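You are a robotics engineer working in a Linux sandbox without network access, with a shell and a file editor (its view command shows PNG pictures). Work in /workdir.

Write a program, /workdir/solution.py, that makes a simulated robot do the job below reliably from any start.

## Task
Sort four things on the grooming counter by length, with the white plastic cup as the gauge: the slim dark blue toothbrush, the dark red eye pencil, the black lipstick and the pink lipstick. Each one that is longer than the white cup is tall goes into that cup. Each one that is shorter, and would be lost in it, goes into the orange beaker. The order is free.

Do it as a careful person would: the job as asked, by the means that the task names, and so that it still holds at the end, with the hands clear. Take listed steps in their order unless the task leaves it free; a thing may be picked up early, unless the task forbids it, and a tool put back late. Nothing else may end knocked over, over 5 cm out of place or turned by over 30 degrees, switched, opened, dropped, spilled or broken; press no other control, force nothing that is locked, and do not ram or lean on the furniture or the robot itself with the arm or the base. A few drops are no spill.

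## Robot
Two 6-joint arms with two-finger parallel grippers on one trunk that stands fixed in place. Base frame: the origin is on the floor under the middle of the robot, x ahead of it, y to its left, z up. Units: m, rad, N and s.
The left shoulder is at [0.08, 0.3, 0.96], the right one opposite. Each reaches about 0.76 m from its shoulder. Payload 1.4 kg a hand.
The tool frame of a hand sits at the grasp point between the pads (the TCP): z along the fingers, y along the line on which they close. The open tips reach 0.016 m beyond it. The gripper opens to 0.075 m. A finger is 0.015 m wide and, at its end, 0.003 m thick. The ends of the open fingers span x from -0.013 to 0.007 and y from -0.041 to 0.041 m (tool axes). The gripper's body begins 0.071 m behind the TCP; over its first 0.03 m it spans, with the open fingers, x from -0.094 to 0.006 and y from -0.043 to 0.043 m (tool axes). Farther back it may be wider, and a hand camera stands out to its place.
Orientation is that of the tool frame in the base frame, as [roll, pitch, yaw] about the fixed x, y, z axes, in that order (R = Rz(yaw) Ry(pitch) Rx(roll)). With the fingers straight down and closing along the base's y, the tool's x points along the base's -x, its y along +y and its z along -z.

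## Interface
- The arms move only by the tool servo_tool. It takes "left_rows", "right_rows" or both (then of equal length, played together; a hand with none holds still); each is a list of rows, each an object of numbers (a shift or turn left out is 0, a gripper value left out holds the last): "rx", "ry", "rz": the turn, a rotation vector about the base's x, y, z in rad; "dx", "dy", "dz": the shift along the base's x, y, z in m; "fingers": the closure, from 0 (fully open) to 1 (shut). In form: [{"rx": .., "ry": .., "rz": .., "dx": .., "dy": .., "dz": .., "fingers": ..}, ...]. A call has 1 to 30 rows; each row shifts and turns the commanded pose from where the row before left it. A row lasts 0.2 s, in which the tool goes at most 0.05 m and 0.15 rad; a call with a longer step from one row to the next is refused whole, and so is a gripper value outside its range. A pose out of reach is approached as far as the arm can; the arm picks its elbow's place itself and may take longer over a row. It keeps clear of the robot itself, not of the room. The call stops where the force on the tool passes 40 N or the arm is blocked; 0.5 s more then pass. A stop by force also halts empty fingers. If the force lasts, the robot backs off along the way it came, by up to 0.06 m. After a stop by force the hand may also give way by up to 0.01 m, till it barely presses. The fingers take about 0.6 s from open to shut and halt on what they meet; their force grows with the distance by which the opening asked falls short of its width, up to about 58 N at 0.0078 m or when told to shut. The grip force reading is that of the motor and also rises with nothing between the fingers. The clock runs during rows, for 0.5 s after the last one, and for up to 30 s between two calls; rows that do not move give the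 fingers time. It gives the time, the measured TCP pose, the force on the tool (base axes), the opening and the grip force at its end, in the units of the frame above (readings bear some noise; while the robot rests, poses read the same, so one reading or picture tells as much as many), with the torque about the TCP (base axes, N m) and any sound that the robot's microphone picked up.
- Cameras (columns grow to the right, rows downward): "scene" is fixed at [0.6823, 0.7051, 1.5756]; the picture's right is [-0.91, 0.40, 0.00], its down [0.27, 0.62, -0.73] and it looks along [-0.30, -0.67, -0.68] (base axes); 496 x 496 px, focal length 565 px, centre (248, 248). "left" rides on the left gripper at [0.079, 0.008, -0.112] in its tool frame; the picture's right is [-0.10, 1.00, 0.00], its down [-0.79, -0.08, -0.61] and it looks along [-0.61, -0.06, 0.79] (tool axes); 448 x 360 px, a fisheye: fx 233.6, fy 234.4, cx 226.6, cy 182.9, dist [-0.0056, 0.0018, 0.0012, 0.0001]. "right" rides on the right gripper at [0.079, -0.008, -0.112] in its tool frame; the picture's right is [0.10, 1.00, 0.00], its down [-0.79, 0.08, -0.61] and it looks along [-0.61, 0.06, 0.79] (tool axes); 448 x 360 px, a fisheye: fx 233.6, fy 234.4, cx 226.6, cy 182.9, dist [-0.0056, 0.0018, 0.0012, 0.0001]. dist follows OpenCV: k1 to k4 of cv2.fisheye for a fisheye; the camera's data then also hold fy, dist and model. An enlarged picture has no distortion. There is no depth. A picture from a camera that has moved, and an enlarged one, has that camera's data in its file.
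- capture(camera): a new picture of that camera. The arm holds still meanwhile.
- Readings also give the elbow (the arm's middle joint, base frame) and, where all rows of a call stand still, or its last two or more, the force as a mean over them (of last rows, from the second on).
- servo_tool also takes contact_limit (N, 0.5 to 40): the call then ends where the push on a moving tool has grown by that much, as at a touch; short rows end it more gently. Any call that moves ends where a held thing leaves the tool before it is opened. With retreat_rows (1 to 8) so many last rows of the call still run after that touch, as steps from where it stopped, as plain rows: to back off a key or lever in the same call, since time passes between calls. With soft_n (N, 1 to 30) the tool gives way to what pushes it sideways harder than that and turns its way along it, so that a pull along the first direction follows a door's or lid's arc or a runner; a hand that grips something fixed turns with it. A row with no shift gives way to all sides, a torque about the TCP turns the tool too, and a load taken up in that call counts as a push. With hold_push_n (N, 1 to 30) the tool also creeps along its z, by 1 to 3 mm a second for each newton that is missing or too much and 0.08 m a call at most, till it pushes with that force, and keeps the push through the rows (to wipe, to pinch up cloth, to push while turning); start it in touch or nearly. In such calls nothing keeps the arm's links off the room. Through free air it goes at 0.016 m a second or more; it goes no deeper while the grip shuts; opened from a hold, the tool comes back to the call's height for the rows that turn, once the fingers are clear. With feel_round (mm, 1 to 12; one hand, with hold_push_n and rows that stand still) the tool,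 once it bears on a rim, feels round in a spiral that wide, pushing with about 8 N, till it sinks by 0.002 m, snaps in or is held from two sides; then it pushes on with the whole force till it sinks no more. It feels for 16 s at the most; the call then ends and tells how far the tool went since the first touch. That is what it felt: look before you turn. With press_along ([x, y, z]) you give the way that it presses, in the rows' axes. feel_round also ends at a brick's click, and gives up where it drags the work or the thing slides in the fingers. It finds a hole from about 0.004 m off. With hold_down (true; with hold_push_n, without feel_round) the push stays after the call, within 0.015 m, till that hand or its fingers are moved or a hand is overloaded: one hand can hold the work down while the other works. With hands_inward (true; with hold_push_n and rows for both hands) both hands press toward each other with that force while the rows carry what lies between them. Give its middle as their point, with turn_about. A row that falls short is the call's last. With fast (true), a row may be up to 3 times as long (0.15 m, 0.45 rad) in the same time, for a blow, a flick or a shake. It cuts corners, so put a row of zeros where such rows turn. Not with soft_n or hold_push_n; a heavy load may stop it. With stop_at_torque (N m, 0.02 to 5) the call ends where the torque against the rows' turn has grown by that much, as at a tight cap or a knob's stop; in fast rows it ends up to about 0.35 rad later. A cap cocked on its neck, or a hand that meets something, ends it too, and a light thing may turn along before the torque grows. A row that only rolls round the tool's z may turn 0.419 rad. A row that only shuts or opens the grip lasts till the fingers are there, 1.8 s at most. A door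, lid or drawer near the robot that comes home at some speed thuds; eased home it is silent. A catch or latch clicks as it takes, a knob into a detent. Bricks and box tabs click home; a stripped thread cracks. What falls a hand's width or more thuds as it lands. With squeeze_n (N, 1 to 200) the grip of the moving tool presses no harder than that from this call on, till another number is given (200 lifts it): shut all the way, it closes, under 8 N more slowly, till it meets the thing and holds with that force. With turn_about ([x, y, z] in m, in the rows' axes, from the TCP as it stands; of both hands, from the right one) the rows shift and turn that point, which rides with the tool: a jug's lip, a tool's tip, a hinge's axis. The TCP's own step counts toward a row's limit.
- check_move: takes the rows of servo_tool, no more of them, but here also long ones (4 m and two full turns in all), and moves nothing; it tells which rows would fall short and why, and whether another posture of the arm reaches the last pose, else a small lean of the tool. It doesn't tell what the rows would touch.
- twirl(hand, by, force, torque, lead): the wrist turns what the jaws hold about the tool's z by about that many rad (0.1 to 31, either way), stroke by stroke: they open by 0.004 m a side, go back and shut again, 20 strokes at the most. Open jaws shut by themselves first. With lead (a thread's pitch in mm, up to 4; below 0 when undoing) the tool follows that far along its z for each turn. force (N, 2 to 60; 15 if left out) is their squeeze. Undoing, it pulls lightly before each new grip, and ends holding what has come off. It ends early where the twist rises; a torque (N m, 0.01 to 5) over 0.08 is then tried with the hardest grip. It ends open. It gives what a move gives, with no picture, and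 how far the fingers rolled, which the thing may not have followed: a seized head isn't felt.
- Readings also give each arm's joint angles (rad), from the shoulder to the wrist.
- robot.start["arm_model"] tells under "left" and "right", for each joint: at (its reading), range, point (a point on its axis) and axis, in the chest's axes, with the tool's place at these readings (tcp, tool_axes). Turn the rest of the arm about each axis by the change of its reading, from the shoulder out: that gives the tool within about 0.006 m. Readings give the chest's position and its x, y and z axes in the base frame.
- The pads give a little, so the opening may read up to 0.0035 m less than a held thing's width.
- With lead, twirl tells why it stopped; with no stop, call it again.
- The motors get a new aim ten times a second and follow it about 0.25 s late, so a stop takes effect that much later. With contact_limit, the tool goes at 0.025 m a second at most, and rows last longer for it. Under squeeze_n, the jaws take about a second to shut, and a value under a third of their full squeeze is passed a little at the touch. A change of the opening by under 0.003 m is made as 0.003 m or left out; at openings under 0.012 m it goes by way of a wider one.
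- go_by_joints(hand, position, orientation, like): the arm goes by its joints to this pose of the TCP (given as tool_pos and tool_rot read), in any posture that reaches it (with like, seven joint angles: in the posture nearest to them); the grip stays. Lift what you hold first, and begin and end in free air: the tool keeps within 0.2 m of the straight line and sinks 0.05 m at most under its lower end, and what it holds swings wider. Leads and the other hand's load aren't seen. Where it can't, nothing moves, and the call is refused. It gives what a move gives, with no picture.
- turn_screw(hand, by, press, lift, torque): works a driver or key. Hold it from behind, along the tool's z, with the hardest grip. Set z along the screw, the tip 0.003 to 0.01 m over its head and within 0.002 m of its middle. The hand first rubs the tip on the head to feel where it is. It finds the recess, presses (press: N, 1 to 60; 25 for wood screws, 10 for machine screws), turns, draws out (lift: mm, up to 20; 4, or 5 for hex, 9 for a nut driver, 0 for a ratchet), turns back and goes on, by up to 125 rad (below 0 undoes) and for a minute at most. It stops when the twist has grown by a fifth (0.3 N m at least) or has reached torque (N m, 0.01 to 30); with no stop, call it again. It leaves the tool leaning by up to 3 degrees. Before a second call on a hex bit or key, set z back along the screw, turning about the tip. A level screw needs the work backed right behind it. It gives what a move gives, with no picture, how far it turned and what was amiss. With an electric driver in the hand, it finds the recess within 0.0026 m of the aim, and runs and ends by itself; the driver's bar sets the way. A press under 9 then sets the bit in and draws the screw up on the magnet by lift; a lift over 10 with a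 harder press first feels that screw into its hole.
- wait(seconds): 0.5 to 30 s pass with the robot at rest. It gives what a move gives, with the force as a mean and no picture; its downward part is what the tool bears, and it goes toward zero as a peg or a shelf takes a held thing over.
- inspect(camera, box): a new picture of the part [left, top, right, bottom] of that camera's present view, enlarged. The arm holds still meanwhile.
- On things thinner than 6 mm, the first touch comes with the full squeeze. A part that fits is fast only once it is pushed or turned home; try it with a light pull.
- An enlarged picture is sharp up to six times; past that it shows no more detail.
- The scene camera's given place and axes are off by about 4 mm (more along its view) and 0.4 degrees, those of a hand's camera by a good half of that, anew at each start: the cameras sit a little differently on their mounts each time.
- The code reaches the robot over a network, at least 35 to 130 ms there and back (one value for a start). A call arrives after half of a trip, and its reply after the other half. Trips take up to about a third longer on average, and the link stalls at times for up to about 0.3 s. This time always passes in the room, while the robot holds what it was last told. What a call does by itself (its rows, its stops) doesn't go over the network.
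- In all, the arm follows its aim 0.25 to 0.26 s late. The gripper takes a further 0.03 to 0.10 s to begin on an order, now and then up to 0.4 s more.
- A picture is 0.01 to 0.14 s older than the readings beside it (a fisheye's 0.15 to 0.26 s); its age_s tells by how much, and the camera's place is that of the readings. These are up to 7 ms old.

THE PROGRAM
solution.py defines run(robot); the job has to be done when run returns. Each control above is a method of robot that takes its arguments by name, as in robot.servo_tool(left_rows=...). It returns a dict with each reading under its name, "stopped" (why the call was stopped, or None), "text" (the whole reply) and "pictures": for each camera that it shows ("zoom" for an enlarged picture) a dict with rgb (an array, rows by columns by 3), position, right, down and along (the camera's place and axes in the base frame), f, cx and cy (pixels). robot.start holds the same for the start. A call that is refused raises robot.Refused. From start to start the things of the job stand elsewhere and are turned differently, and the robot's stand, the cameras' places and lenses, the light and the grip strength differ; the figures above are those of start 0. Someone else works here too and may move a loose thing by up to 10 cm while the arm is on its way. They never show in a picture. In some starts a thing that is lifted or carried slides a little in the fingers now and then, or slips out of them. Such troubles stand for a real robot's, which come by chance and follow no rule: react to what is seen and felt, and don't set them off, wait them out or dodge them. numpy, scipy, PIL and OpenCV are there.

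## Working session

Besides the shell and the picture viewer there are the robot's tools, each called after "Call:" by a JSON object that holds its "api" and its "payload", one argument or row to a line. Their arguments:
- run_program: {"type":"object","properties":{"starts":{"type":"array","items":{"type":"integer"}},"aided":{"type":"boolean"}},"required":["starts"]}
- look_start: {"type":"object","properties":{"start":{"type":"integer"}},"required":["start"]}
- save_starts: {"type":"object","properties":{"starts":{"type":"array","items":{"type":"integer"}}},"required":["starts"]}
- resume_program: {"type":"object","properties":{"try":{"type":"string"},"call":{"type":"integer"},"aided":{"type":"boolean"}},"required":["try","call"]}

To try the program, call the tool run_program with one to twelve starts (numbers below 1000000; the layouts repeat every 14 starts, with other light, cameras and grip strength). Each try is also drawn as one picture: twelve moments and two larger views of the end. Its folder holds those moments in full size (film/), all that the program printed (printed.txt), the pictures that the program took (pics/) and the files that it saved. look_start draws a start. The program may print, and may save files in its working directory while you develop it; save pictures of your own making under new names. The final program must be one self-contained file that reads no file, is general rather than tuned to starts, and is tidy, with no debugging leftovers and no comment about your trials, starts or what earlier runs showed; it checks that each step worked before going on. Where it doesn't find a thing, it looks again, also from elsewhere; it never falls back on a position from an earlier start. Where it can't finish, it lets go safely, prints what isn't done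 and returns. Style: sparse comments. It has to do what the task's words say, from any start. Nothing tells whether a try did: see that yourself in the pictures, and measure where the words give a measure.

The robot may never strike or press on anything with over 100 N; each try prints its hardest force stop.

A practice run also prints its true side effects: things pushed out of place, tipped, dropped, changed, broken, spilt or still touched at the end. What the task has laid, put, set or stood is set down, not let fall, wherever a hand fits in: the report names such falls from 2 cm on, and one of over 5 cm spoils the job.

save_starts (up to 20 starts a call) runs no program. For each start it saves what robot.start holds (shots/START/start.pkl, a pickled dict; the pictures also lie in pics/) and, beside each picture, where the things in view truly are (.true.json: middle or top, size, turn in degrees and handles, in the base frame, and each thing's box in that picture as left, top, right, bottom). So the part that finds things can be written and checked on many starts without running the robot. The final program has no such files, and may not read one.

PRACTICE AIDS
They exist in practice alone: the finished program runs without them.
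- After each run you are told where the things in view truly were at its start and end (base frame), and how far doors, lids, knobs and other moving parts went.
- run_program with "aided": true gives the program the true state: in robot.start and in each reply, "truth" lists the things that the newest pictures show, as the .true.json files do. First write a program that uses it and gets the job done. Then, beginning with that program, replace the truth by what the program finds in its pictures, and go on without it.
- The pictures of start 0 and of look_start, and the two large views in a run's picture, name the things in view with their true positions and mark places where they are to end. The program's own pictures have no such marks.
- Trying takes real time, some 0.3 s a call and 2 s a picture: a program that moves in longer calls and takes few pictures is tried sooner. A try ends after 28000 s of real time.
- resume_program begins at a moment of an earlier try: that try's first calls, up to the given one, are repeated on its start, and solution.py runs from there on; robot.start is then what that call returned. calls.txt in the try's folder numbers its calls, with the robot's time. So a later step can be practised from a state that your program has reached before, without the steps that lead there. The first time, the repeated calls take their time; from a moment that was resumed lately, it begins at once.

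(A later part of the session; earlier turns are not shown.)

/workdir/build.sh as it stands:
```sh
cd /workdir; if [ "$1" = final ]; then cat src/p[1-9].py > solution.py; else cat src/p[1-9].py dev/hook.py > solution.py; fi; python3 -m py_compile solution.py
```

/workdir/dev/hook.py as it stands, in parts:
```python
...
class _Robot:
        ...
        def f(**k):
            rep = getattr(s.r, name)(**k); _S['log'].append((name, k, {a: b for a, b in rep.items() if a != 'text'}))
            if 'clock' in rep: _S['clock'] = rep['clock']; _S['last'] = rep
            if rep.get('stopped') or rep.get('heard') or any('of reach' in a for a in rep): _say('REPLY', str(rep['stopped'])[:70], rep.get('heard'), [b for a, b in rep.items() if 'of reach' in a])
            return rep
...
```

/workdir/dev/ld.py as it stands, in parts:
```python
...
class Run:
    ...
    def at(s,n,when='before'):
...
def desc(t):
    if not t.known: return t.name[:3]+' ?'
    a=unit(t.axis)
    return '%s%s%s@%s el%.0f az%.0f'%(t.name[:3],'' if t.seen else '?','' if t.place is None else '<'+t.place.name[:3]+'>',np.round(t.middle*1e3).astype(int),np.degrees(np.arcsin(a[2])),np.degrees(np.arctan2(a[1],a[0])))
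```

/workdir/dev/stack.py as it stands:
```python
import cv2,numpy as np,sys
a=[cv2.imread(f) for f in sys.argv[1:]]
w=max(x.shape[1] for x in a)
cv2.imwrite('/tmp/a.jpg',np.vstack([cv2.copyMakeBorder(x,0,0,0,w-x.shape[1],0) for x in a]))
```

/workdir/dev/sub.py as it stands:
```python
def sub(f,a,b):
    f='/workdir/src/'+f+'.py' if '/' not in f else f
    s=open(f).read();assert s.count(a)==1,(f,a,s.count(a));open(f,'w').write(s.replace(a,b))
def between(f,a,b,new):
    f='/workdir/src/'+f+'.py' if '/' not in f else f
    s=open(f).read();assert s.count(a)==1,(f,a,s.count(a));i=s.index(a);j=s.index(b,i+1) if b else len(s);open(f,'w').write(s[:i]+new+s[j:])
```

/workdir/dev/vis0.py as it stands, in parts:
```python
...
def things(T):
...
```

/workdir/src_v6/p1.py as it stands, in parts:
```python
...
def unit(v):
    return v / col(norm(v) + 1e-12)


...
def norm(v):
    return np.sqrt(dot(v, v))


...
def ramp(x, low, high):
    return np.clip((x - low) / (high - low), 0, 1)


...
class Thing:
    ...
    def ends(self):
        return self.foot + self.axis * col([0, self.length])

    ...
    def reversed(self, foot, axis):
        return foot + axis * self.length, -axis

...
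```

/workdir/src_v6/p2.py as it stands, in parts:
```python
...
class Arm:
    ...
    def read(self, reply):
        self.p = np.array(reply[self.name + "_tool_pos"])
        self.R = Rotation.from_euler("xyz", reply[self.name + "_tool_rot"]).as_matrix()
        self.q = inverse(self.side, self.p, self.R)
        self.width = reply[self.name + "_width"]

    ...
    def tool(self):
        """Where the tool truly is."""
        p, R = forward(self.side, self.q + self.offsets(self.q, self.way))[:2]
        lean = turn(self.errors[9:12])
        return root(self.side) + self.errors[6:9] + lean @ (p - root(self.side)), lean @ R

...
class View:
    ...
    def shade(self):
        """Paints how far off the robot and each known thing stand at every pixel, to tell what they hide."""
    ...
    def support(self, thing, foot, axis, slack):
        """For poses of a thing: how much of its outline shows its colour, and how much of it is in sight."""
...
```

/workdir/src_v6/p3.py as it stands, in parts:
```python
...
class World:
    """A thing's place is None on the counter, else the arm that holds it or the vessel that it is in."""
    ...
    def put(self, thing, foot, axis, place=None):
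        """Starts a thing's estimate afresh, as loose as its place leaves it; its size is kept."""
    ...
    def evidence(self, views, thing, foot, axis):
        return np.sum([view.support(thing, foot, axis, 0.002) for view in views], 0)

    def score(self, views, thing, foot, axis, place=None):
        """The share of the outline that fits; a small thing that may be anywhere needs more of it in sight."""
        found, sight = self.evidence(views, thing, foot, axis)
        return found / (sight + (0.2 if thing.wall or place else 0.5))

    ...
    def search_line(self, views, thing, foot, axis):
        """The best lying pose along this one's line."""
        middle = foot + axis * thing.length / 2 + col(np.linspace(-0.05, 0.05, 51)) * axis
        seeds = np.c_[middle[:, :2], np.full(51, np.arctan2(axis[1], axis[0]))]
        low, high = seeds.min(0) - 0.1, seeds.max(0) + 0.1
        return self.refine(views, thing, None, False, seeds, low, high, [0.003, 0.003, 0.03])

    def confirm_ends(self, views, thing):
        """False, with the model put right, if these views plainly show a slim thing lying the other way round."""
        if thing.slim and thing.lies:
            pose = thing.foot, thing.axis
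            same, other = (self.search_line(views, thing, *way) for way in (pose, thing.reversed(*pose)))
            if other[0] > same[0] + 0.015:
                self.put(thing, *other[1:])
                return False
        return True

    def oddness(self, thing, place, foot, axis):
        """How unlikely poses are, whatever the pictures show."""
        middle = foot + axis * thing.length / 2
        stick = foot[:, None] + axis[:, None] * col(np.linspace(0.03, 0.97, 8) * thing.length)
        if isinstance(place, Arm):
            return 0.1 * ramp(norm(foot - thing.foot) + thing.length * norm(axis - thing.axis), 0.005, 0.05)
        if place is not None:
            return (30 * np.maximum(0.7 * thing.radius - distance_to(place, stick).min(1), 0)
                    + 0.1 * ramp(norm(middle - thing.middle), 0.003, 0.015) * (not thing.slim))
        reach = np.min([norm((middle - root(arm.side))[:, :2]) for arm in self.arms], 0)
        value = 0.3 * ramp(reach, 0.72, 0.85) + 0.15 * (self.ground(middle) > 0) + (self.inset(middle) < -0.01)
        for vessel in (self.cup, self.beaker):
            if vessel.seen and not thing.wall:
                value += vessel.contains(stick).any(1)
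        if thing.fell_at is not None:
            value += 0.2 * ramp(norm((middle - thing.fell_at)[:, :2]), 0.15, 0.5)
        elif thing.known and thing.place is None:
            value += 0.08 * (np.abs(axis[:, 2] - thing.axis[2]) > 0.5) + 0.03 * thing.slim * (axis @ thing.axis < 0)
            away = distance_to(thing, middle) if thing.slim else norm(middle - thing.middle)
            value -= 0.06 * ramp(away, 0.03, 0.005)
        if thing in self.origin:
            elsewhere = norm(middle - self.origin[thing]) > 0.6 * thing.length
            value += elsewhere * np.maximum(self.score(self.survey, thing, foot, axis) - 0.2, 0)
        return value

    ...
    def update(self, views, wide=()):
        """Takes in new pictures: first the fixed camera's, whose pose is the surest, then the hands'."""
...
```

View /tmp/a.jpg

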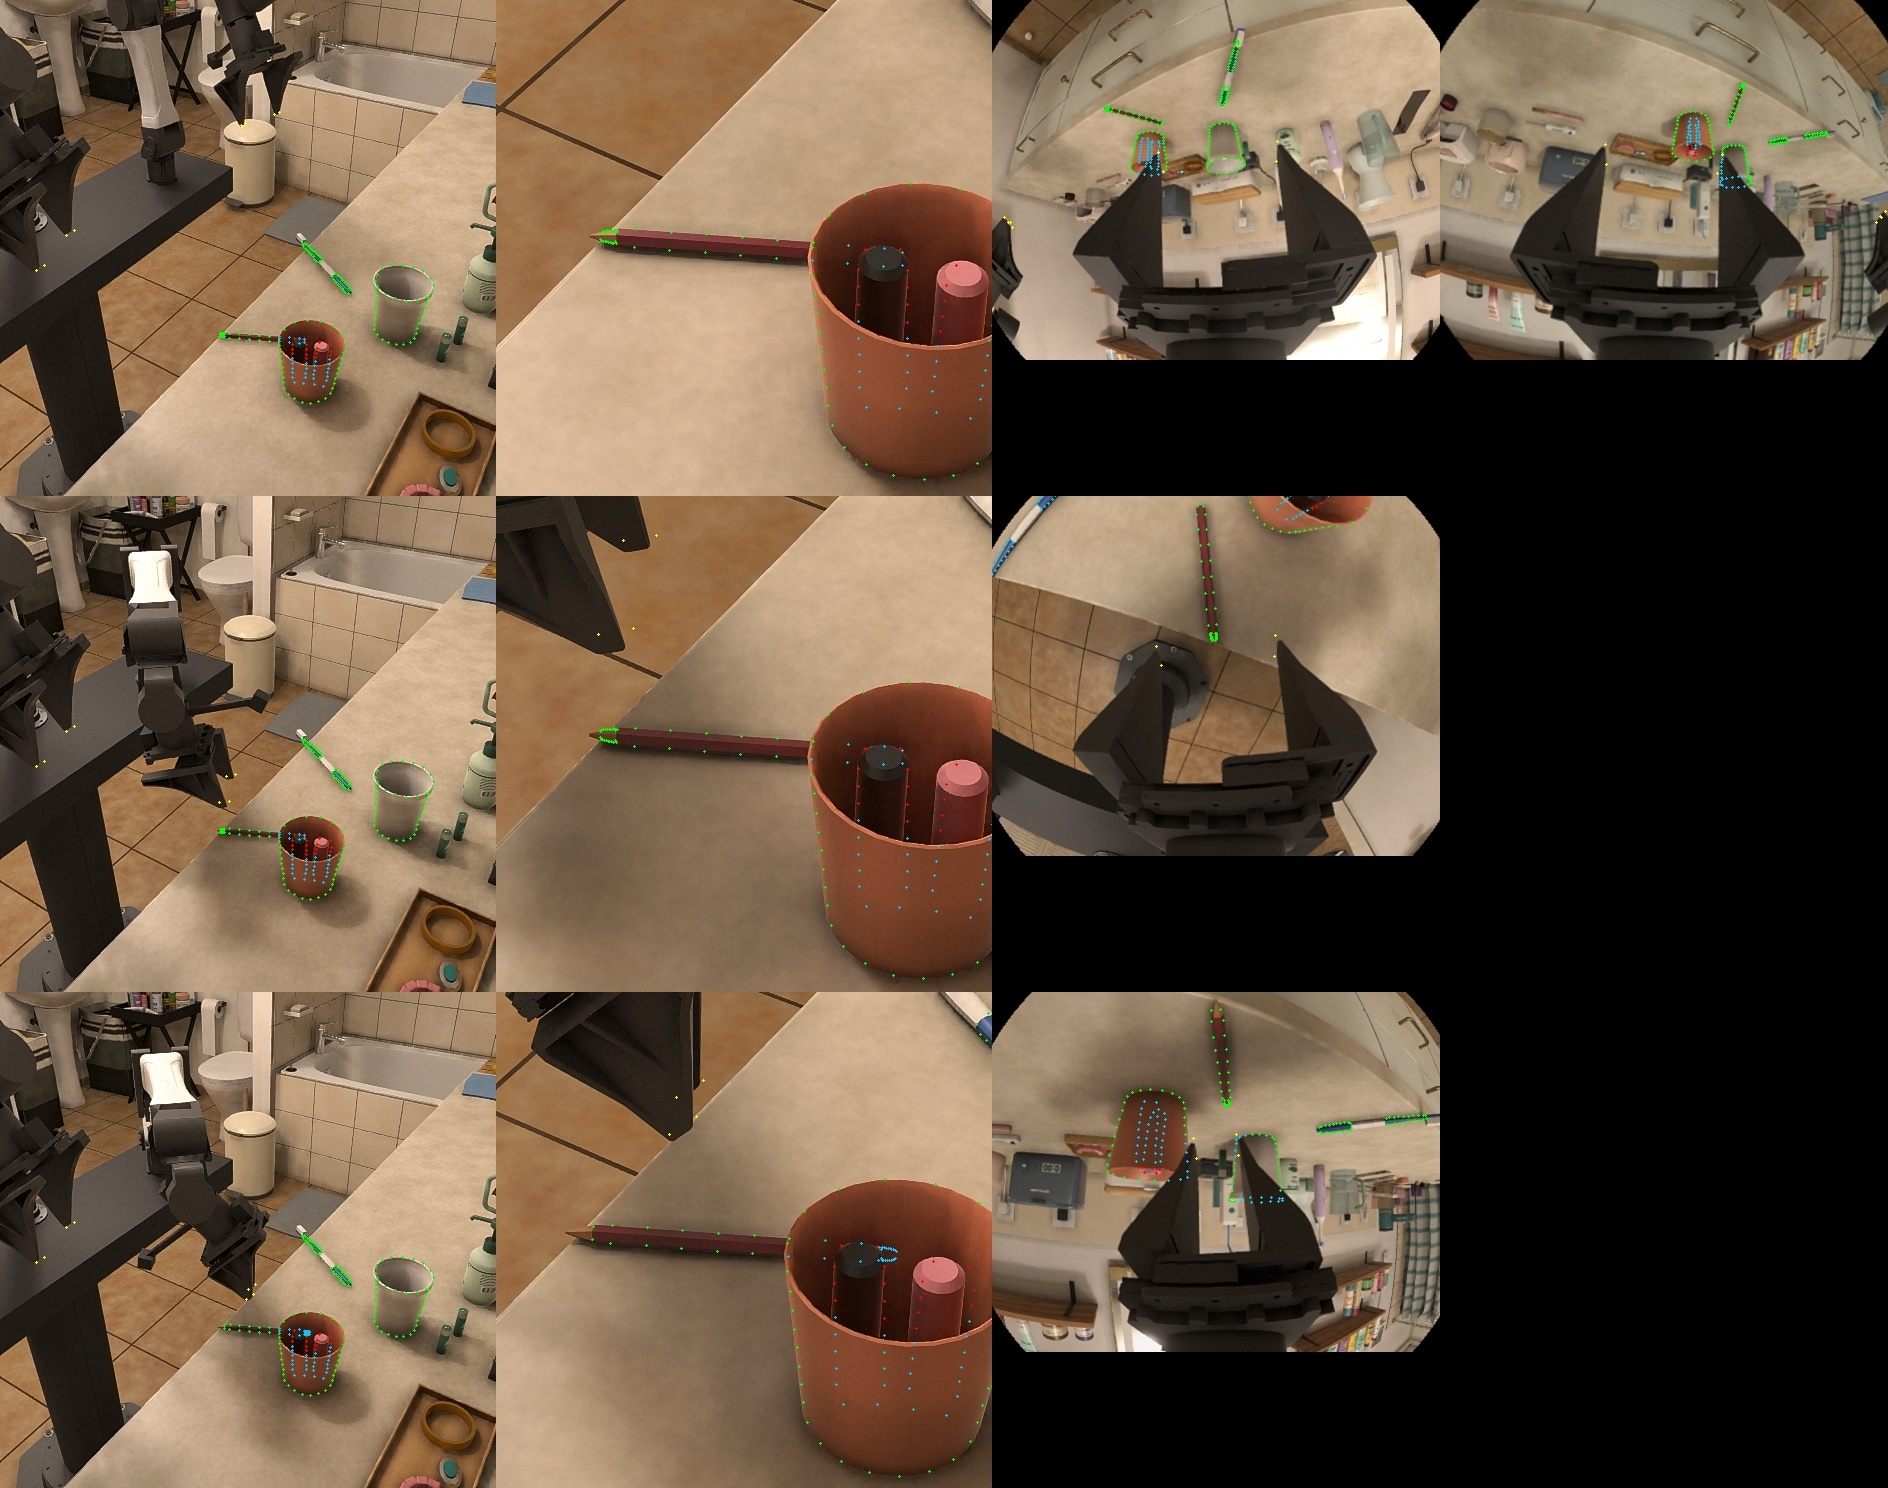

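```bash
cd /workdir; export OMP_NUM_THREADS=1 OPENBLAS_NUM_THREADS=1; cat > /tmp/p.py <<'E'
exec(open('/workdir/dev/sub.py').read())
between('p3','    def confirm_ends(self','    def oddness(self','''    def confirm_ends(self, views, thing):
        """False, with the model put right, if a slim thing plainly lies the other way round and so ends elsewhere."""
        if thing.slim and thing.lies:
            pose = thing.foot, thing.axis
            same, other = (self.search_line(views, thing, *way) for way in (pose, thing.reversed(*pose)))
            if other[0] > same[0] + 0.015 and norm(other[1] - thing.ends[1]) > 0.025:
                self.put(thing, *other[1:])
                return False
        return True

''')
E
python /tmp/p.py; sh build.sh; cat > /tmp/t.py <<'E'
exec(open('/workdir/dev/ld.py').read())
for name,n,i in (('017_start212',19,4),('017_start212',18,4),('016_start204',22,5),('016_start204',21,5),('016_start204',20,5)):
    r=Run(name); w=r.w; t=w.things[i]; V=r.at(n,'after')
    for v in V: v.shade()
    print(name,n,w.confirm_ends(V,t),desc(t))
E
python /tmp/t.py; grep -n "" runs/017_start215/trace.txt | sed -n 51,72p | cut -c1-200;  grep -n "" runs/017_start217/trace.txt | sed -n 51,100p | cut -c1-200
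```

```text
017_start212 19 True eye@[517 -18 854] el0 az-153
017_start212 18 True eye@[517 -18 854] el0 az-153
016_start204 22 False too@[549 313 855] el-0 az-144
016_start204 21 False too@[548 315 855] el-0 az-144
016_start204 20 True too@[507 342 855] el0 az-148
51:[71 107s] PLAN 0.9s eye pencil right D c=6.5 a=108 spin=-8 s=100 drop=20 lean=21
52:[72 115s]   glide r [ 537 -149  951] err [-0.   0.1  1.1]  F [0.8, -0.6, 2.9]
53:[75 115s] look14 0.8s 
54:[77 121s]   glide r [ 541 -144  913] err [-0.8 -0.1 -0.2]  F [1.6, -0.5, 1.0]
55:[80 121s] look15 0.5s 
56:[81 125s]   glide r [ 544 -141  876] err [-0.6 -1.   0.7]  F [0.4, -1.2, 1.7]
57:[82 126s]   glide r [ 544 -141  864] err [-0.1  0.   4.6]  F [2.3, 1.7, 3.4]
58:[83 129s]   shut w=6.8 f=42.2 [ 542.1 -140.2  867.7]
59:[83 129s] PICK True
60:[83 129s]   insertion c=3.4 drop=11 lean=24 foot=[-17.6   7.6]
61:[84 132s] REPLY stopped in row 9 (right hand): the held thing left the tool; the comma None []
62:[84 132s]   glide r [ 680   59 1073] err [-122.5 -193.  -149.9] STOPPED stopped in row 9 (right hand): the held thing left the tool; the commanded pose is now the measured one F [-1.6, -1.3, -1.7]
63:[84 132s] INSERT False
64:[86 137s]   glide r [ 533 -158 1027] err [0.7 0.5 0.6]  F [-5.5, -0.7, -3.2]
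65:[87 142s]   glide r [ 350 -240 1100] err [-0.3  0.4  1. ]  F [1.8, -0.2, 2.7]
66:[92 144s] look16 2.1s eye@[ 558 -172  854] el0 az71 x1.04 sc0.77
67:[92 144s] PLAN 1.0s eye pencil right D c=6.7 a=111 spin=-10 s=107 drop=17 lean=17
68:[93 153s]   glide r [ 560 -141  950] err [2.4 0.9 3.3]  F [-7.0, -1.9, -0.9]
69:[96 153s] look17 0.8s 
70:[98 160s]   glide r [ 565 -136  913] err [ 1.3 -1.7  1.8]  F [-0.1, -0.7, 1.8]
71:[101 160s] look18 0.6s 
72:[102 163s]   glide r [ 570 -132  876] err [ 0.1 -0.6  1. ]  F [0.0, -0.9, 2.3]
51:[71 107s] PLAN 1.8s eye pencil left D c=3.6 a=65 spin=5 s=109 drop=2 lean=11
52:[73 121s]   glide l [472 -13 950] err [0.  1.9 1.6]  F [-6.2, 2.7, -0.7]
53:[76 121s] look14 0.6s 
54:[78 125s]   glide l [471 -20 913] err [1.  1.1 1.4]  F [0.5, 0.2, 1.5]
55:[81 125s] look15 2.6s eye@[ 521 -146  854] el-0 az90 x1.05 sc0.73
56:[82 130s]   glide l [472 -12 950] err [-2.   0.  -1.2]  F [-0.4, -0.2, -2.7]
57:[82 130s] PICK None
58:[82 130s] PLAN 10.1s eye pencil right R c=7.0 a=135 spin=-3 s=50 to=[491.5 -80.4] turn=-6
59:[84 152s]   glide l [ 350  240 1100] err [ 0.4  0.5 -2.4]  F [-0.8, -0.4, -1.2]
60:[86 159s]   glide r [ 520 -190  941] err [-0.9  1.4 -0.8]  F [-4.3, 0.4, -1.7]
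61:[89 159s] look16 0.6s 
62:[91 165s]   glide r [ 520 -176  908] err [-0.5 -1.4 -1.2]  F [0.4, -0.4, 2.6]
63:[94 165s] look17 0.5s 
64:[95 168s]   glide r [ 521 -165  875] err [ 0.4 -0.5  1.1]  F [-0.2, -0.9, 0.6]
65:[96 170s]   glide r [ 521 -165  863] err [ 0.7 -0.   4.5]  F [3.9, -2.0, 5.3]
66:[97 173s]   shut w=7.1 f=25.1 [ 517.8 -165.2  866.9]
67:[97 173s] PICK True
68:[97 173s]   laying c=1.3 [485.9 -98.7 867.1]
69:[98 177s]   glide r [ 484 -111  904] err [-0.4  0.1 -2.2]  F [4.1, 0.6, 0.0]
70:[101 177s] look18 0.9s eye<rig>@[488 -94 894] el3 az82 x1.05 sc0.68 inhand a=132 s=51 y=-1.1 w=7.1
71:[101 177s]   laying c=1.4 [488.8 -97.9 866.6]
72:[102 181s]   glide r [489 -98 875] err [-1.3 -1.   1. ]  F [0.4, -0.9, 1.9]
73:[103 182s]   glide r [489 -98 867] err [-0.8  1.1  2.8]  F [-0.1, -0.7, 2.9]
74:[105 187s]   glide r [ 480 -146  961] err [-1.2  1.3 -2.2]  F [1.0, 1.2, -1.8]
75:[105 187s] SET_DOWN True
76:[106 193s]   glide r [ 350 -240 1100] err [-2.9 -0.9  1. ]  F [2.8, -0.8, 2.0]
77:[111 195s] look19 2.1s eye@[491 -80 854] el-0 az84 x1.05 sc0.71
78:[111 195s] PLAN 2.3s eye pencil left D c=2.5 a=63 spin=-2 s=108 drop=2 lean=20
79:[113 209s]   glide l [495 -19 949] err [-0.3  2.6  2.4]  F [-7.2, 4.0, -1.2]
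80:[116 209s] look20 0.7s 
81:[118 214s]   glide l [495 -27 913] err [ 1.3  1.7 -2.7]  F [-4.5, 2.3, -0.7]
82:[121 214s] look21 0.6s 
83:[122 218s]   glide l [494 -34 876] err [1.3 1.5 1.5]  F [-0.1, 0.3, 1.1]
84:[123 220s]   glide l [494 -34 865] err [1.7 1.1 7.9]  F [5.5, -0.3, 5.2]
85:[124 222s]   shut w=7.1 f=40.6 [495.7 -34.6 872.2]
86:[124 222s] PICK True
87:[124 222s]   insertion c=1.5 drop=2 lean=20 foot=[-7.2 16.4]
88:[126 235s]   glide l [ 595  122 1083] err [ 0.6 -0.5 -2.7]  F [5.0, -2.5, 2.7]
89:[130 235s] look22 2.5s eye<lef>@[ 588  140 1027] el53 az-47 x1.05 sc-0.08 inhand a=92 s=122 y=0.2 w=7.1
90:[130 235s]   insertion c=1.3 drop=2 lean=21 foot=[-12.1  14.6]
91:[131 239s]   glide l [ 597  116 1091] err [ 1.5  1.  -2. ]  F [2.0, -0.5, -2.1]
92:[135 239s] look23 1.6s eye<lef>@[ 630  120 1030] el67 az-166 x1.05 sc0.82 inhand a=67 s=133 y=0.3 w=7.1
93:[135 239s]   insertion c=1.3 drop=2 lean=20 foot=[-10.6  16.2]
94:[136 246s]   glide l [ 605  103 1099] err [ 1.   0.6 -0.5]  F [-4.1, 2.8, -2.4]
95:[140 246s] look24 1.4s eye<lef>@[ 622  113 1038] el74 az-111 x1.05 sc0.73 inhand a=63 s=131 y=0.0 w=7.1
96:[140 246s]   insertion c=1.3 drop=2 lean=19 foot=[-7.3 17.5]
97:[141 254s]   glide l [ 607  109 1062] err [-0.3 -1.3 -1.6]  F [-6.6, 2.6, -3.3]
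98:[144 254s] look25 0.8s eye?<lef>@[ 617  122 1000] el71 az-91 x1.05 sc0.78 inhand a=63 s=131 y=0.0 w=7.1
99:[145 261s]   glide l [627 114 980] err [-1.  -0.4  0.9]  F [-4.9, 0.6, -0.6]
100:[148 261s] look26 0.7s eye?<lef>@[626 132 920] el65 az-68 x1.05 sc0.50 inhand a=63 s=131 y=0.0 w=7.1
```

```bash
cd /workdir; python dev/stack.py runs/017_start217/look21.jpg runs/017_start217/look22.jpg runs/017_start217/look24.jpg
```

```text
(no output)
```

View /tmp/a.jpg

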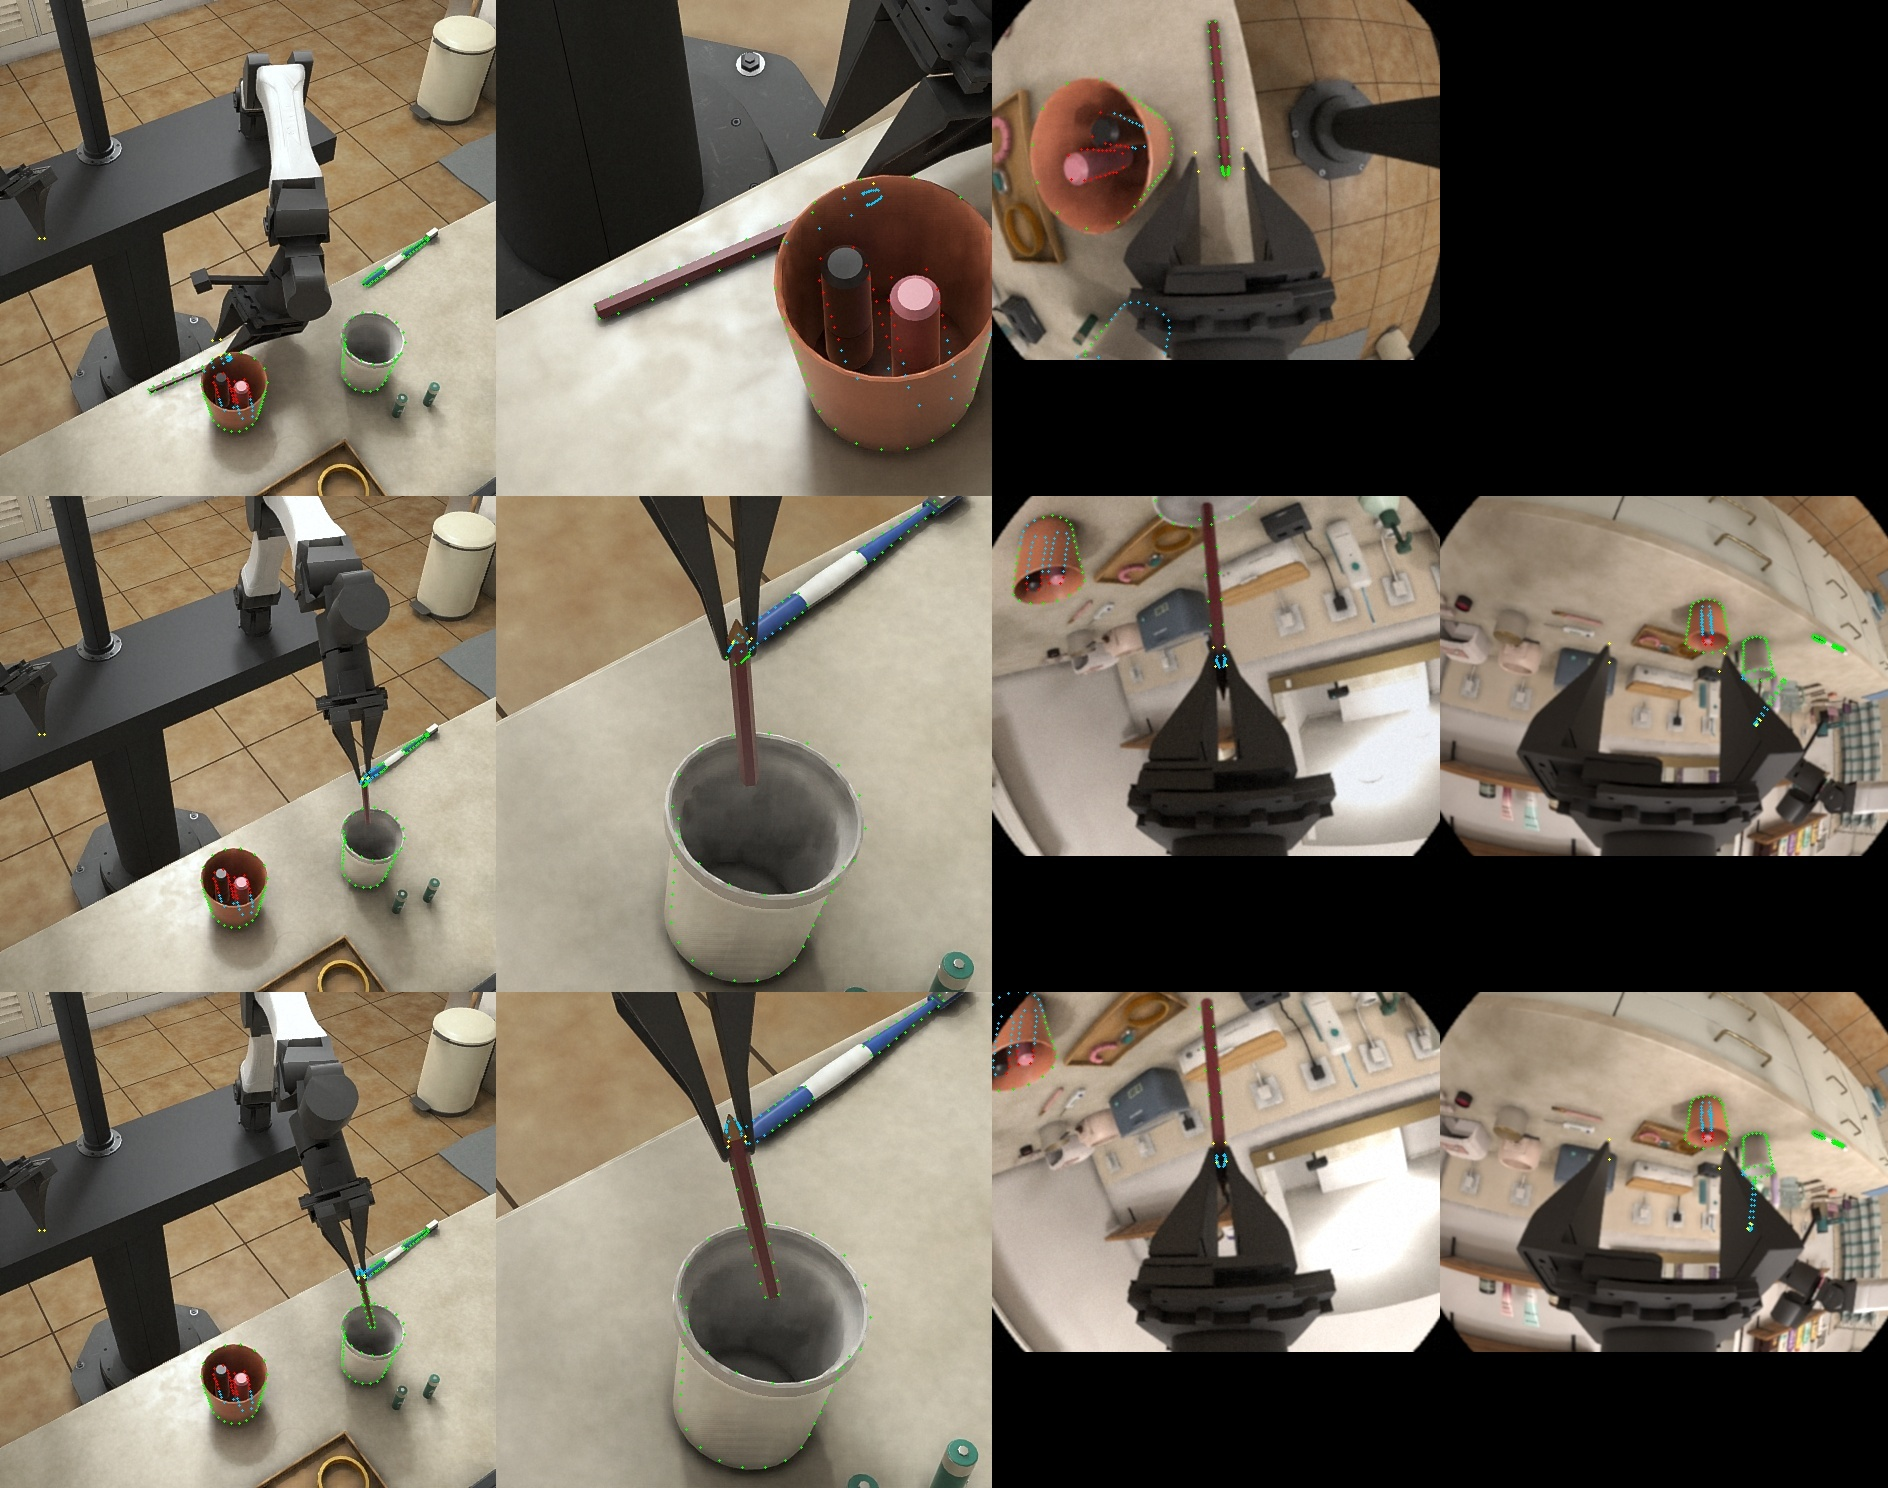

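```bash
cd /workdir; export OMP_NUM_THREADS=1 OPENBLAS_NUM_THREADS=1; cat > /tmp/t.py <<'E'
exec(open('/workdir/dev/ld.py').read())
r=Run('017_start217'); w=r.w; t=w.things[4]
def ih(t,foot,axis):
    p,R=t.place.tool(); f,a=(foot-p)@R,axis@R; u=unit(a); return 'a=%.0f s=%.0f off=%s'%(np.degrees(np.arctan2(-u[0],-u[2])),-f@u*1e3,(f-(f@u)*u)*1e3)
o=World.search_hand
def sh(s,V,t):
    x=o(s,V,t); print(' before',ih(t,t.foot,t.axis),'%.2f'%s.score(V,t,t.foot,t.axis,t.place),'found %.2f'%x[0],ih(t,*x[1:3]),[np.round(v.support(t,*x[1:3],.002),2) for v in V]); return x
World.search_hand=sh
for k in range(5):
    V=r.at(22); w.update(V,r.wide); print(ih(t,t.foot,t.axis),t.seen,[np.round(v.support(t,t.foot,t.axis,.002),2) for v in V])
V=r.at(24,'after'); print('later',ih(t,t.foot,t.axis))
E
python /tmp/t.py
```

```text
 before a=62 s=113 off=[-9.07 -0.46 16.91] 0.21 found 0.36 a=93 s=121 off=[ 0.99 -0.   16.97] [array([0., 0.]), array([0., 0.]), array([0.6 , 0.77]), array([0.  , 0.35])]
a=92 s=122 off=[ 0.59  0.22 18.29] True [array([-0.4,  0. ]), array([-0.35,  0.14]), array([0.61, 0.8 ]), array([0.  , 0.35])]
 before a=62 s=113 off=[-8.9  -0.47 16.49] 0.21 found 0.33 a=92 s=111 off=[ 0.56 -0.   14.56] [array([0., 0.]), array([0., 0.]), array([0.58, 0.78]), array([0.  , 0.35])]
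a=91 s=112 off=[ 0.24  0.18 15.9 ] True [array([-0.37,  0.  ]), array([-0.4,  0. ]), array([0.55, 0.78]), array([0.  , 0.35])]
 before a=62 s=113 off=[-9.13 -0.54 17.17] 0.21 found 0.31 a=61 s=118 off=[-8.33  0.   15.24] [array([-0.  ,  0.61]), array([0.  , 0.61]), array([0.84, 1.  ]), array([0.  , 0.24])]
a=60 s=120 off=[-8.43 -0.22 14.76] True [array([0.3 , 0.61]), array([0.41, 0.61]), array([0.77, 1.  ]), array([0.  , 0.24])]
 before a=62 s=113 off=[-8.86 -0.54 16.52] 0.21 found 0.36 a=93 s=121 off=[ 0.94  0.   16.59] [array([0., 0.]), array([0., 0.]), array([0.6 , 0.77]), array([0.  , 0.35])]
a=92 s=122 off=[ 0.57  0.24 18.27] True [array([-0.4,  0. ]), array([-0.35,  0.14]), array([0.61, 0.8 ]), array([0.  , 0.35])]
 before a=62 s=113 off=[-8.96 -0.31 16.65] 0.21 found 0.32 a=93 s=109 off=[ 0.93  0.   16.61] [array([0., 0.]), array([0.  , 0.02]), array([0.56, 0.75]), array([0.  , 0.35])]
a=92 s=110 off=[ 0.56  0.26 17.72] True [array([-0.4,  0. ]), array([-0.4,  0. ]), array([0.48, 0.67]), array([0.  , 0.35])]
later a=63 s=131 off=[-5.32  0.01 10.39]
```

```bash
cd /workdir; export OMP_NUM_THREADS=1 OPENBLAS_NUM_THREADS=1; cat > /tmp/p.py <<'E'
exec(open('/workdir/dev/sub.py').read())
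between('p3','    def evidence(self','    def score(self','''    def evidence(self, views, thing, foot, axis):
        """Outline found and in sight; the arm's error may show a held thing a little aside in the other cameras."""
        total = 0
        for view in views:
            loose = isinstance(thing.place, Arm) and view.arm is not thing.place
            aside = 0.004 * unit(np.cross(axis, foot - view.eye))
            shifts = (-aside, 0, aside) if loose else (0,)
            total = total + np.max([view.support(thing, foot + shift, axis, 0.002) for shift in shifts], 0)
        return total

''')
E
python /tmp/p.py; python /tmp/t.py 2>&1 | cut -c1-220; cat > dev/inh.py <<'E'
import sys,os
exec(open('/workdir/dev/ld.py').read())
names=[n.split('/')[-2] for n in sorted(glob.glob('/workdir/runs/0[0-9][0-9]_*/states.pkl'))]
names=[n for n in names if int(n[:3]) in eval(sys.argv[1])]
def ih(w):
    f,a=w.in_hand; u=unit(a); return np.array([np.degrees(np.arctan2(-u[0],-u[2])),-f@u*1e3]),f,f+a*0.1
for name in names:
    r=Run(name); w=r.w; out=[]; T=[]
    for n in range(1,len(r.S)+1):
        d=r.S[n-1]
        held=[i for i,x in enumerate(d['before']['things']) if x[2] in ('left','right')]
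        if not held or not d['wide']: continue
        t=w.things[held[0]]
        r.at(n,'after'); old=ih(w)
        V=r.at(n); bef=ih(w); t0=time.time(); w.update(V,r.wide); T.append(time.time()-t0); new=ih(w)
        dd=max(norm(old[1]-new[1]),norm(old[2]-new[2])*(t.length/0.1 if t.length<.1 else 1))*1e3
        out.append('%.0f'%dd if dd<5 else '[%d %s bef%s old%s new%s sc%.2f]'%(n,t.name[:3],*(np.round(x[0]).astype(int) for x in (bef,old,new)),w.score(V,t,t.foot,t.axis,t.place)))
    print(name[4:],' '.join(out),'t%.1f'%max(T),flush=True)
E
python dev/inh.py '(17,10)' > /tmp/w1 & python dev/inh.py '(16,9)' > /tmp/w2; wait; cat /tmp/w1 /tmp/w2
```

```text
 before a=62 s=113 off=[-9.07 -0.46 16.91] 0.65 found 0.73 a=60 s=119 off=[-7.48 -0.   13.13] [array([-0.  ,  0.61]), array([0.  , 0.61]), array([0.84, 0.98]), array([0.  , 0.24])]
a=59 s=120 off=[-7.71 -0.14 12.97] True [array([0.33, 0.61]), array([0.43, 0.61]), array([0.77, 1.  ]), array([0.  , 0.24])]
 before a=62 s=113 off=[-8.9  -0.47 16.49] 0.65 found 0.74 a=59 s=119 off=[-5.68 -0.    9.3 ] [array([0.  , 0.61]), array([0.  , 0.61]), array([0.86, 1.  ]), array([0.  , 0.24])]
a=57 s=121 off=[-6.17  0.01  9.62] True [array([0.4 , 0.61]), array([0.45, 0.61]), array([0.78, 1.  ]), array([0.  , 0.24])]
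 before a=62 s=113 off=[-9.13 -0.54 17.17] 0.65 found 0.73 a=59 s=119 off=[-6.05  0.   10.05] [array([0.  , 0.61]), array([0.  , 0.61]), array([0.86, 1.  ]), array([0.  , 0.24])]
a=57 s=121 off=[-6.21 -0.    9.71] True [array([0.4 , 0.61]), array([0.45, 0.61]), array([0.78, 1.  ]), array([0.  , 0.24])]
 before a=62 s=113 off=[-8.86 -0.54 16.52] 0.65 found 0.74 a=60 s=119 off=[-6.55 -0.   11.14] [array([0.  , 0.61]), array([0.  , 0.61]), array([0.85, 0.98]), array([0.  , 0.24])]
a=58 s=121 off=[-7.01 -0.07 11.4 ] True [array([0.36, 0.61]), array([0.44, 0.61]), array([0.78, 1.  ]), array([0.  , 0.24])]
 before a=62 s=113 off=[-8.96 -0.31 16.65] 0.65 found 0.76 a=59 s=119 off=[-5.87  0.    9.65] [array([0.01, 0.61]), array([0.  , 0.61]), array([0.86, 1.  ]), array([0.  , 0.24])]
a=58 s=121 off=[-6.24 -0.01  9.79] True [array([0.4 , 0.61]), array([0.45, 0.61]), array([0.78, 1.  ]), array([0.  , 0.24])]
later a=63 s=131 off=[-5.32  0.01 10.39]
start14 1 0 2 1 [28 too bef[-75 103] old[-75 106] new[-70 113] sc0.63] 4 t1.6
start16 0 0 0 3 [28 too bef[-76 118] old[-72 128] new[-71 122] sc0.62] [32 too bef[ 79 113] old[ 80 118] new[ 82 114] sc0.67] t1.6
start17 0 0 1 0 t2.2
start18 0 3 3 4 [26 too bef[-60  82] old[-60  90] new[-63  91] sc0.64] 0 t1.6
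start20 0 1 0 [22 too bef[-75 112] old[-75 113] new[-72 107] sc0.57] 0 3 t1.4
start22 1 3 2 0 0 t1.8
start25 1 1 0 [22 too bef[-53 134] old[-50 142] new[-52 139] sc0.76] 0 t1.8
start27 2 1 3 0 2 0 t1.8
start210 0 1 0 1 4 2 t1.7
start211 0 5 [16 eye bef[114 107] old[113 108] new[115 106] sc0.58] [22 too bef[-47  75] old[-45  72] new[-40  78] sc0.42] 0 t1.5
start212 0 1 0 0 [26 eye bef[-75  71] old[-75  73] new[-72  69] sc0.47] [30 eye bef[-72  28] old[-72  26] new[-70  27] sc0.65] 5 0 0 0 t1.6
start213 1 1 0 0 t1.6
start214 0 1 0 5 0 [30 too bef[ 76 121] old[ 77 122] new[ 75 121] sc0.46] t1.8
start215 1 1 1 4 0 t1.8
start217 0 0 [18 eye bef[135  49] old[132  51] new[135  48] sc0.51] [22 eye bef[ 62 114] old[ 92 122] new[ 58 121] sc0.60] [23 eye bef[ 92 122] old[ 67 133] new[ 70 122] sc0.83] 2 [30 too bef[ 81 112] old[ 91 111] new[ 84 110] sc0.40] t1.8
start218 1 1 0 0 0 t1.8
start220 0 0 0 2 0 [27 too bef[ 75 114] old[ 76 123] new[ 75 111] sc0.56] t1.7
start15 0 1 2 1 0 t1.6
start19 0 3 2 [24 too bef[-68 106] old[-66 113] new[-68 110] sc0.78] 0 t1.8
start21 [4 pin bef[39 59] old[38 59] new[43 59] sc0.89] 2 2 1 t1.6
start23 1 2 1 4 t1.7
start24 0 2 1 1 3 t1.4
start26 0 0 2 3 [26 too bef[-75 115] old[-74 117] new[-76 114] sc0.69] 3 t1.5
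start200 0 0 0 0 [26 too bef[-63  82] old[-64  83] new[-65  83] sc0.56] 1 t1.7
start201 2 3 1 0 0 t1.8
start202 0 0 1 0 1 t1.7
start203 0 0 0 0 t1.7
start204 1 0 0 0 t1.9
start205 0 1 2 4 t1.9
start206 0 2 [19 eye bef[-53  83] old[-51  85] new[-53  87] sc0.40] 1 0 [33 too bef[ 82 126] old[ 81 135] new[ 77 125] sc0.64] t1.8
start207 3 1 2 [24 too bef[-50  78] old[-53  80] new[-50  83] sc0.78] 0 t1.6
start208 0 0 3 4 [26 too bef[-72  93] old[-72  98] new[-74  95] sc0.62] 0 t1.4
start209 0 3 0 0 t1.7
start210 0 1 0 0 [30 too bef[ 88 118] old[ 91 118] new[ 86 120] sc0.87] t3.3
start211 1 2 [16 eye bef[105 108] old[105 105] new[104 109] sc0.50] [22 too bef[-72 106] old[-76 109] new[-71 108] sc0.79] t1.2
```

```bash
cd /workdir; export OMP_NUM_THREADS=1 OPENBLAS_NUM_THREADS=1; cat > dev/inh.py <<'E'
import sys,os
exec(open('/workdir/dev/ld.py').read())
names=[n.split('/')[-2] for n in sorted(glob.glob('/workdir/runs/0[0-9][0-9]_*/states.pkl'))]
names=[n for n in names if int(n[:3]) in eval(sys.argv[1])]
K=[0]
def evidence(self, views, thing, foot, axis):
    total = 0
    for view in views:
        x=np.array(view.support(thing, foot, axis, 0.002))
        if K[0] and isinstance(thing.place, Arm) and view.arm is not thing.place:
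            aside = 0.004 * unit(np.cross(axis, foot - view.eye))
            for s in (-aside,aside): x[0]=np.maximum(x[0],K[0]*view.support(thing, foot+s, axis, 0.002)[0])
        total=total+x
    return total
World.evidence=evidence
def ih(w):
    f,a=w.in_hand; u=unit(a); return np.array([np.degrees(np.arctan2(-u[0],-u[2])),-f@u*1e3])
res=[]
for name in names:
    r=Run(name); w=r.w
    for n in range(1,len(r.S)+1):
        d=r.S[n-1]
        held=[i for i,x in enumerate(d['before']['things']) if x[2] in ('left','right')]
        if not held or not d['wide']: continue
        t=w.things[held[0]]; row=[]
        for k in (0,0.6,1):
            K[0]=k; V=r.at(n); bef=ih(w); w.update(V,r.wide); K[0]=0
            for v in V: v.shade()
            row.append([*ih(w),100*w.score(V,t,t.foot,t.axis,t.place)])
        row=np.array(row); res.append(row[:,2])
        if np.ptp(row,axis=0)[2]>6 or np.ptp(row,axis=0)[:2].max()>5: print(name[4:],n,t.name[:3],np.round(bef).astype(int),*np.round(row).astype(int),flush=True)
print(len(res),np.mean(res,0))
E
python dev/inh.py '(17,10)' > /tmp/w1 & python dev/inh.py '(16,9)' > /tmp/w2; wait; cat /tmp/w1 /tmp/w2
```

```text
start14 16 eye [-49  72] [-47  70  76] [-49  75  76] [-48  70  71]
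start14 28 too [-75 103] [-76 106  72] [-77 106  71] [-70 112  51]
start16 28 too [-76 118] [-71 126  60] [-71 128  56] [-71 125  64]
start17 24 too [113 116] [109 119  72] [109 119  72] [114 118  65]
start18 20 eye [ 75 104] [ 75 107  70] [ 75 106  70] [76 99 21]
start20 22 too [-75 112] [-75 113  72] [-75 113  72] [-76 108  34]
start20 27 too [ 76 126] [ 76 128  78] [ 76 128  79] [ 74 129  72]
start210 26 too [-69  91] [-71  99  83] [-70  99  84] [-66  95  65]
start210 30 too [ 79 120] [ 81 121  80] [ 81 121  80] [ 79 120  73]
start211 4 pin [51 62] [50 61 88] [50 61 88] [55 61 88]
start211 22 too [-47  75] [-45  72  62] [-45  72  60] [-43  72  71]
start212 16 eye [-68  82] [-68  83  69] [-68  83  70] [-67  88  48]
start212 26 eye [-75  71] [-75  74  75] [-75  74  75] [-74  69  26]
start212 30 eye [-72  28] [-72  26  79] [-72  26  79] [-70  27  27]
start213 16 eye [64 99] [ 64 100  88] [ 64 100  88] [66 96 29]
start214 20 eye [ 70 104] [ 69 105  83] [ 69 104  87] [ 70 103  32]
start214 30 too [ 76 121] [ 77 122  48] [ 77 122  47] [ 75 121  35]
start217 18 eye [135  49] [131  51  69] [131  51  69] [135  48  53]
start217 22 eye [ 62 114] [ 92 122   3] [ 58 121  59] [ 58 121  61]
start217 23 eye [ 92 122] [ 67 133  82] [ 67 133  82] [ 58 117  48]
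start217 24 eye [ 67 133] [ 64 154  67] [ 64 154  67] [ 64 130  73]
start217 30 too [ 81 112] [ 91 111  24] [102 104  32] [ 83 110  38]
start218 4 pin [44 55] [44 54 86] [43 54 87] [49 53 86]
start220 17 eye [ 69 120] [ 69 122  68] [ 69 119  72] [ 69 122  65]
start220 23 too [-75  92] [-75  93  80] [-75  98  84] [-77  92  22]
start220 27 too [ 75 114] [ 76 122  62] [ 76 124  70] [ 75 125  67]
98 [76.47 77.3  72.34]
start19 28 too [ 82 125] [ 84 122  56] [ 84 122  56] [ 82 122  40]
start24 16 eye [ 72 113] [ 72 118  81] [ 72 118  81] [ 75 113  35]
start24 26 too [ 73 113] [ 73 118  72] [ 73 118  71] [ 72 118  63]
start26 26 too [-75 115] [-74 117  76] [-74 117  76] [-75 115  24]
start200 30 too [ 78 130] [ 76 131  73] [ 76 131  72] [ 72 131  45]
start201 16 eye [107 103] [107 101  77] [107 103  74] [106 104  62]
start202 19 eye [81 97] [ 75 101  78] [ 75 101  79] [76 99 45]
start204 24 too [116 107] [112 113  31] [111 111  36] [117 110  14]
start205 18 eye [107 106] [106 110  81] [106 107  73] [106 105  67]
start206 19 eye [-53  83] [-50  86  54] [-52  86  39] [-53  91  43]
start206 33 too [ 82 126] [ 81 124  70] [ 81 135  74] [ 77 125  63]
start207 10 bla [58 62] [61 60 65] [58 61 68] [54 61 67]
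start210 30 too [ 88 118] [ 90 119  75] [ 89 119  76] [ 86 120  87]
start211 22 too [-72 106] [-76 109  85] [-76 109  85] [-72 109  53]
87 [78.25 78.14 75.28]
```

```bash
cd /workdir; export OMP_NUM_THREADS=1 OPENBLAS_NUM_THREADS=1; cat > /tmp/p.py <<'E'
exec(open('/workdir/dev/sub.py').read())
between('p3','    def evidence(self','    def score(self','''    def evidence(self, views, thing, foot, axis):
        """Outline found and in sight; the arm's error may show a held thing a little aside in the other cameras."""
        total = 0
        for view in views:
            found, sight = view.support(thing, foot, axis, 0.002)
            if isinstance(thing.place, Arm) and view.arm is not thing.place:
                aside = 0.004 * unit(np.cross(axis, foot - view.eye))
                for shifted in (foot - aside, foot + aside):
                    found = np.maximum(found, 0.6 * view.support(thing, shifted, axis, 0.002)[0])
            total = total + np.array([found, sight])
        return total

''')
sub('p3','''            return 0.1 * ramp(norm(foot - thing.foot) + thing.length * norm(axis - thing.axis), 0.005, 0.05)
''','''            change = norm(foot - thing.foot) + thing.length * norm(axis - thing.axis)
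            return 0.1 * ramp(change, 0.005, 0.05) + ramp(norm(middle - place.tool()[0]) - thing.size / 2, 0, 0.03)
''')
E
python /tmp/p.py; cat > /tmp/t.py <<'E'
exec(open('/workdir/dev/ld.py').read())
def ih(w):
    f,a=w.in_hand; u=unit(a); return np.round([np.degrees(np.arctan2(-u[0],-u[2])),-f@u*1e3])
for name,n in (('017_start217',22),('017_start217',23),('017_start217',24),('017_start217',30),('017_start220',27)):
  r=Run(name); w=r.w; o=[]
  for k in range(4):
    V=r.at(n); b=ih(w); w.update(V,r.wide); t=[t for t in w.items if isinstance(t.place,Arm)][0]; o.append('%s %.2f'%(ih(w),w.score(V,t,t.foot,t.axis,t.place)))
  print(name,n,b,o)
E
python /tmp/t.py; python dev/stack.py runs/017_start217/look29.jpg runs/017_start217/look30.jpg runs/017_start217/look32.jpg
```

```text
017_start217 22 [ 62. 114.] ['[ 59. 120.] 0.58', '[ 58. 121.] 0.60', '[ 58. 121.] 0.60', '[ 59. 120.] 0.57']
017_start217 23 [ 92. 122.] ['[ 67. 134.] 0.82', '[ 67. 134.] 0.82', '[ 67. 133.] 0.82', '[ 68. 135.] 0.83']
017_start217 24 [ 67. 133.] ['[ 61. 132.] 0.72', '[ 62. 131.] 0.75', '[ 62. 133.] 0.76', '[ 62. 131.] 0.74']
017_start217 30 [ 81. 112.] ['[ 90. 111.] 0.23', '[ 92. 111.] 0.29', '[ 92. 111.] 0.29', '[ 91. 111.] 0.22']
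017_start220 27 [ 75. 114.] ['[ 76. 124.] 0.71', '[ 76. 124.] 0.72', '[ 76. 124.] 0.65', '[ 76. 124.] 0.71']
```

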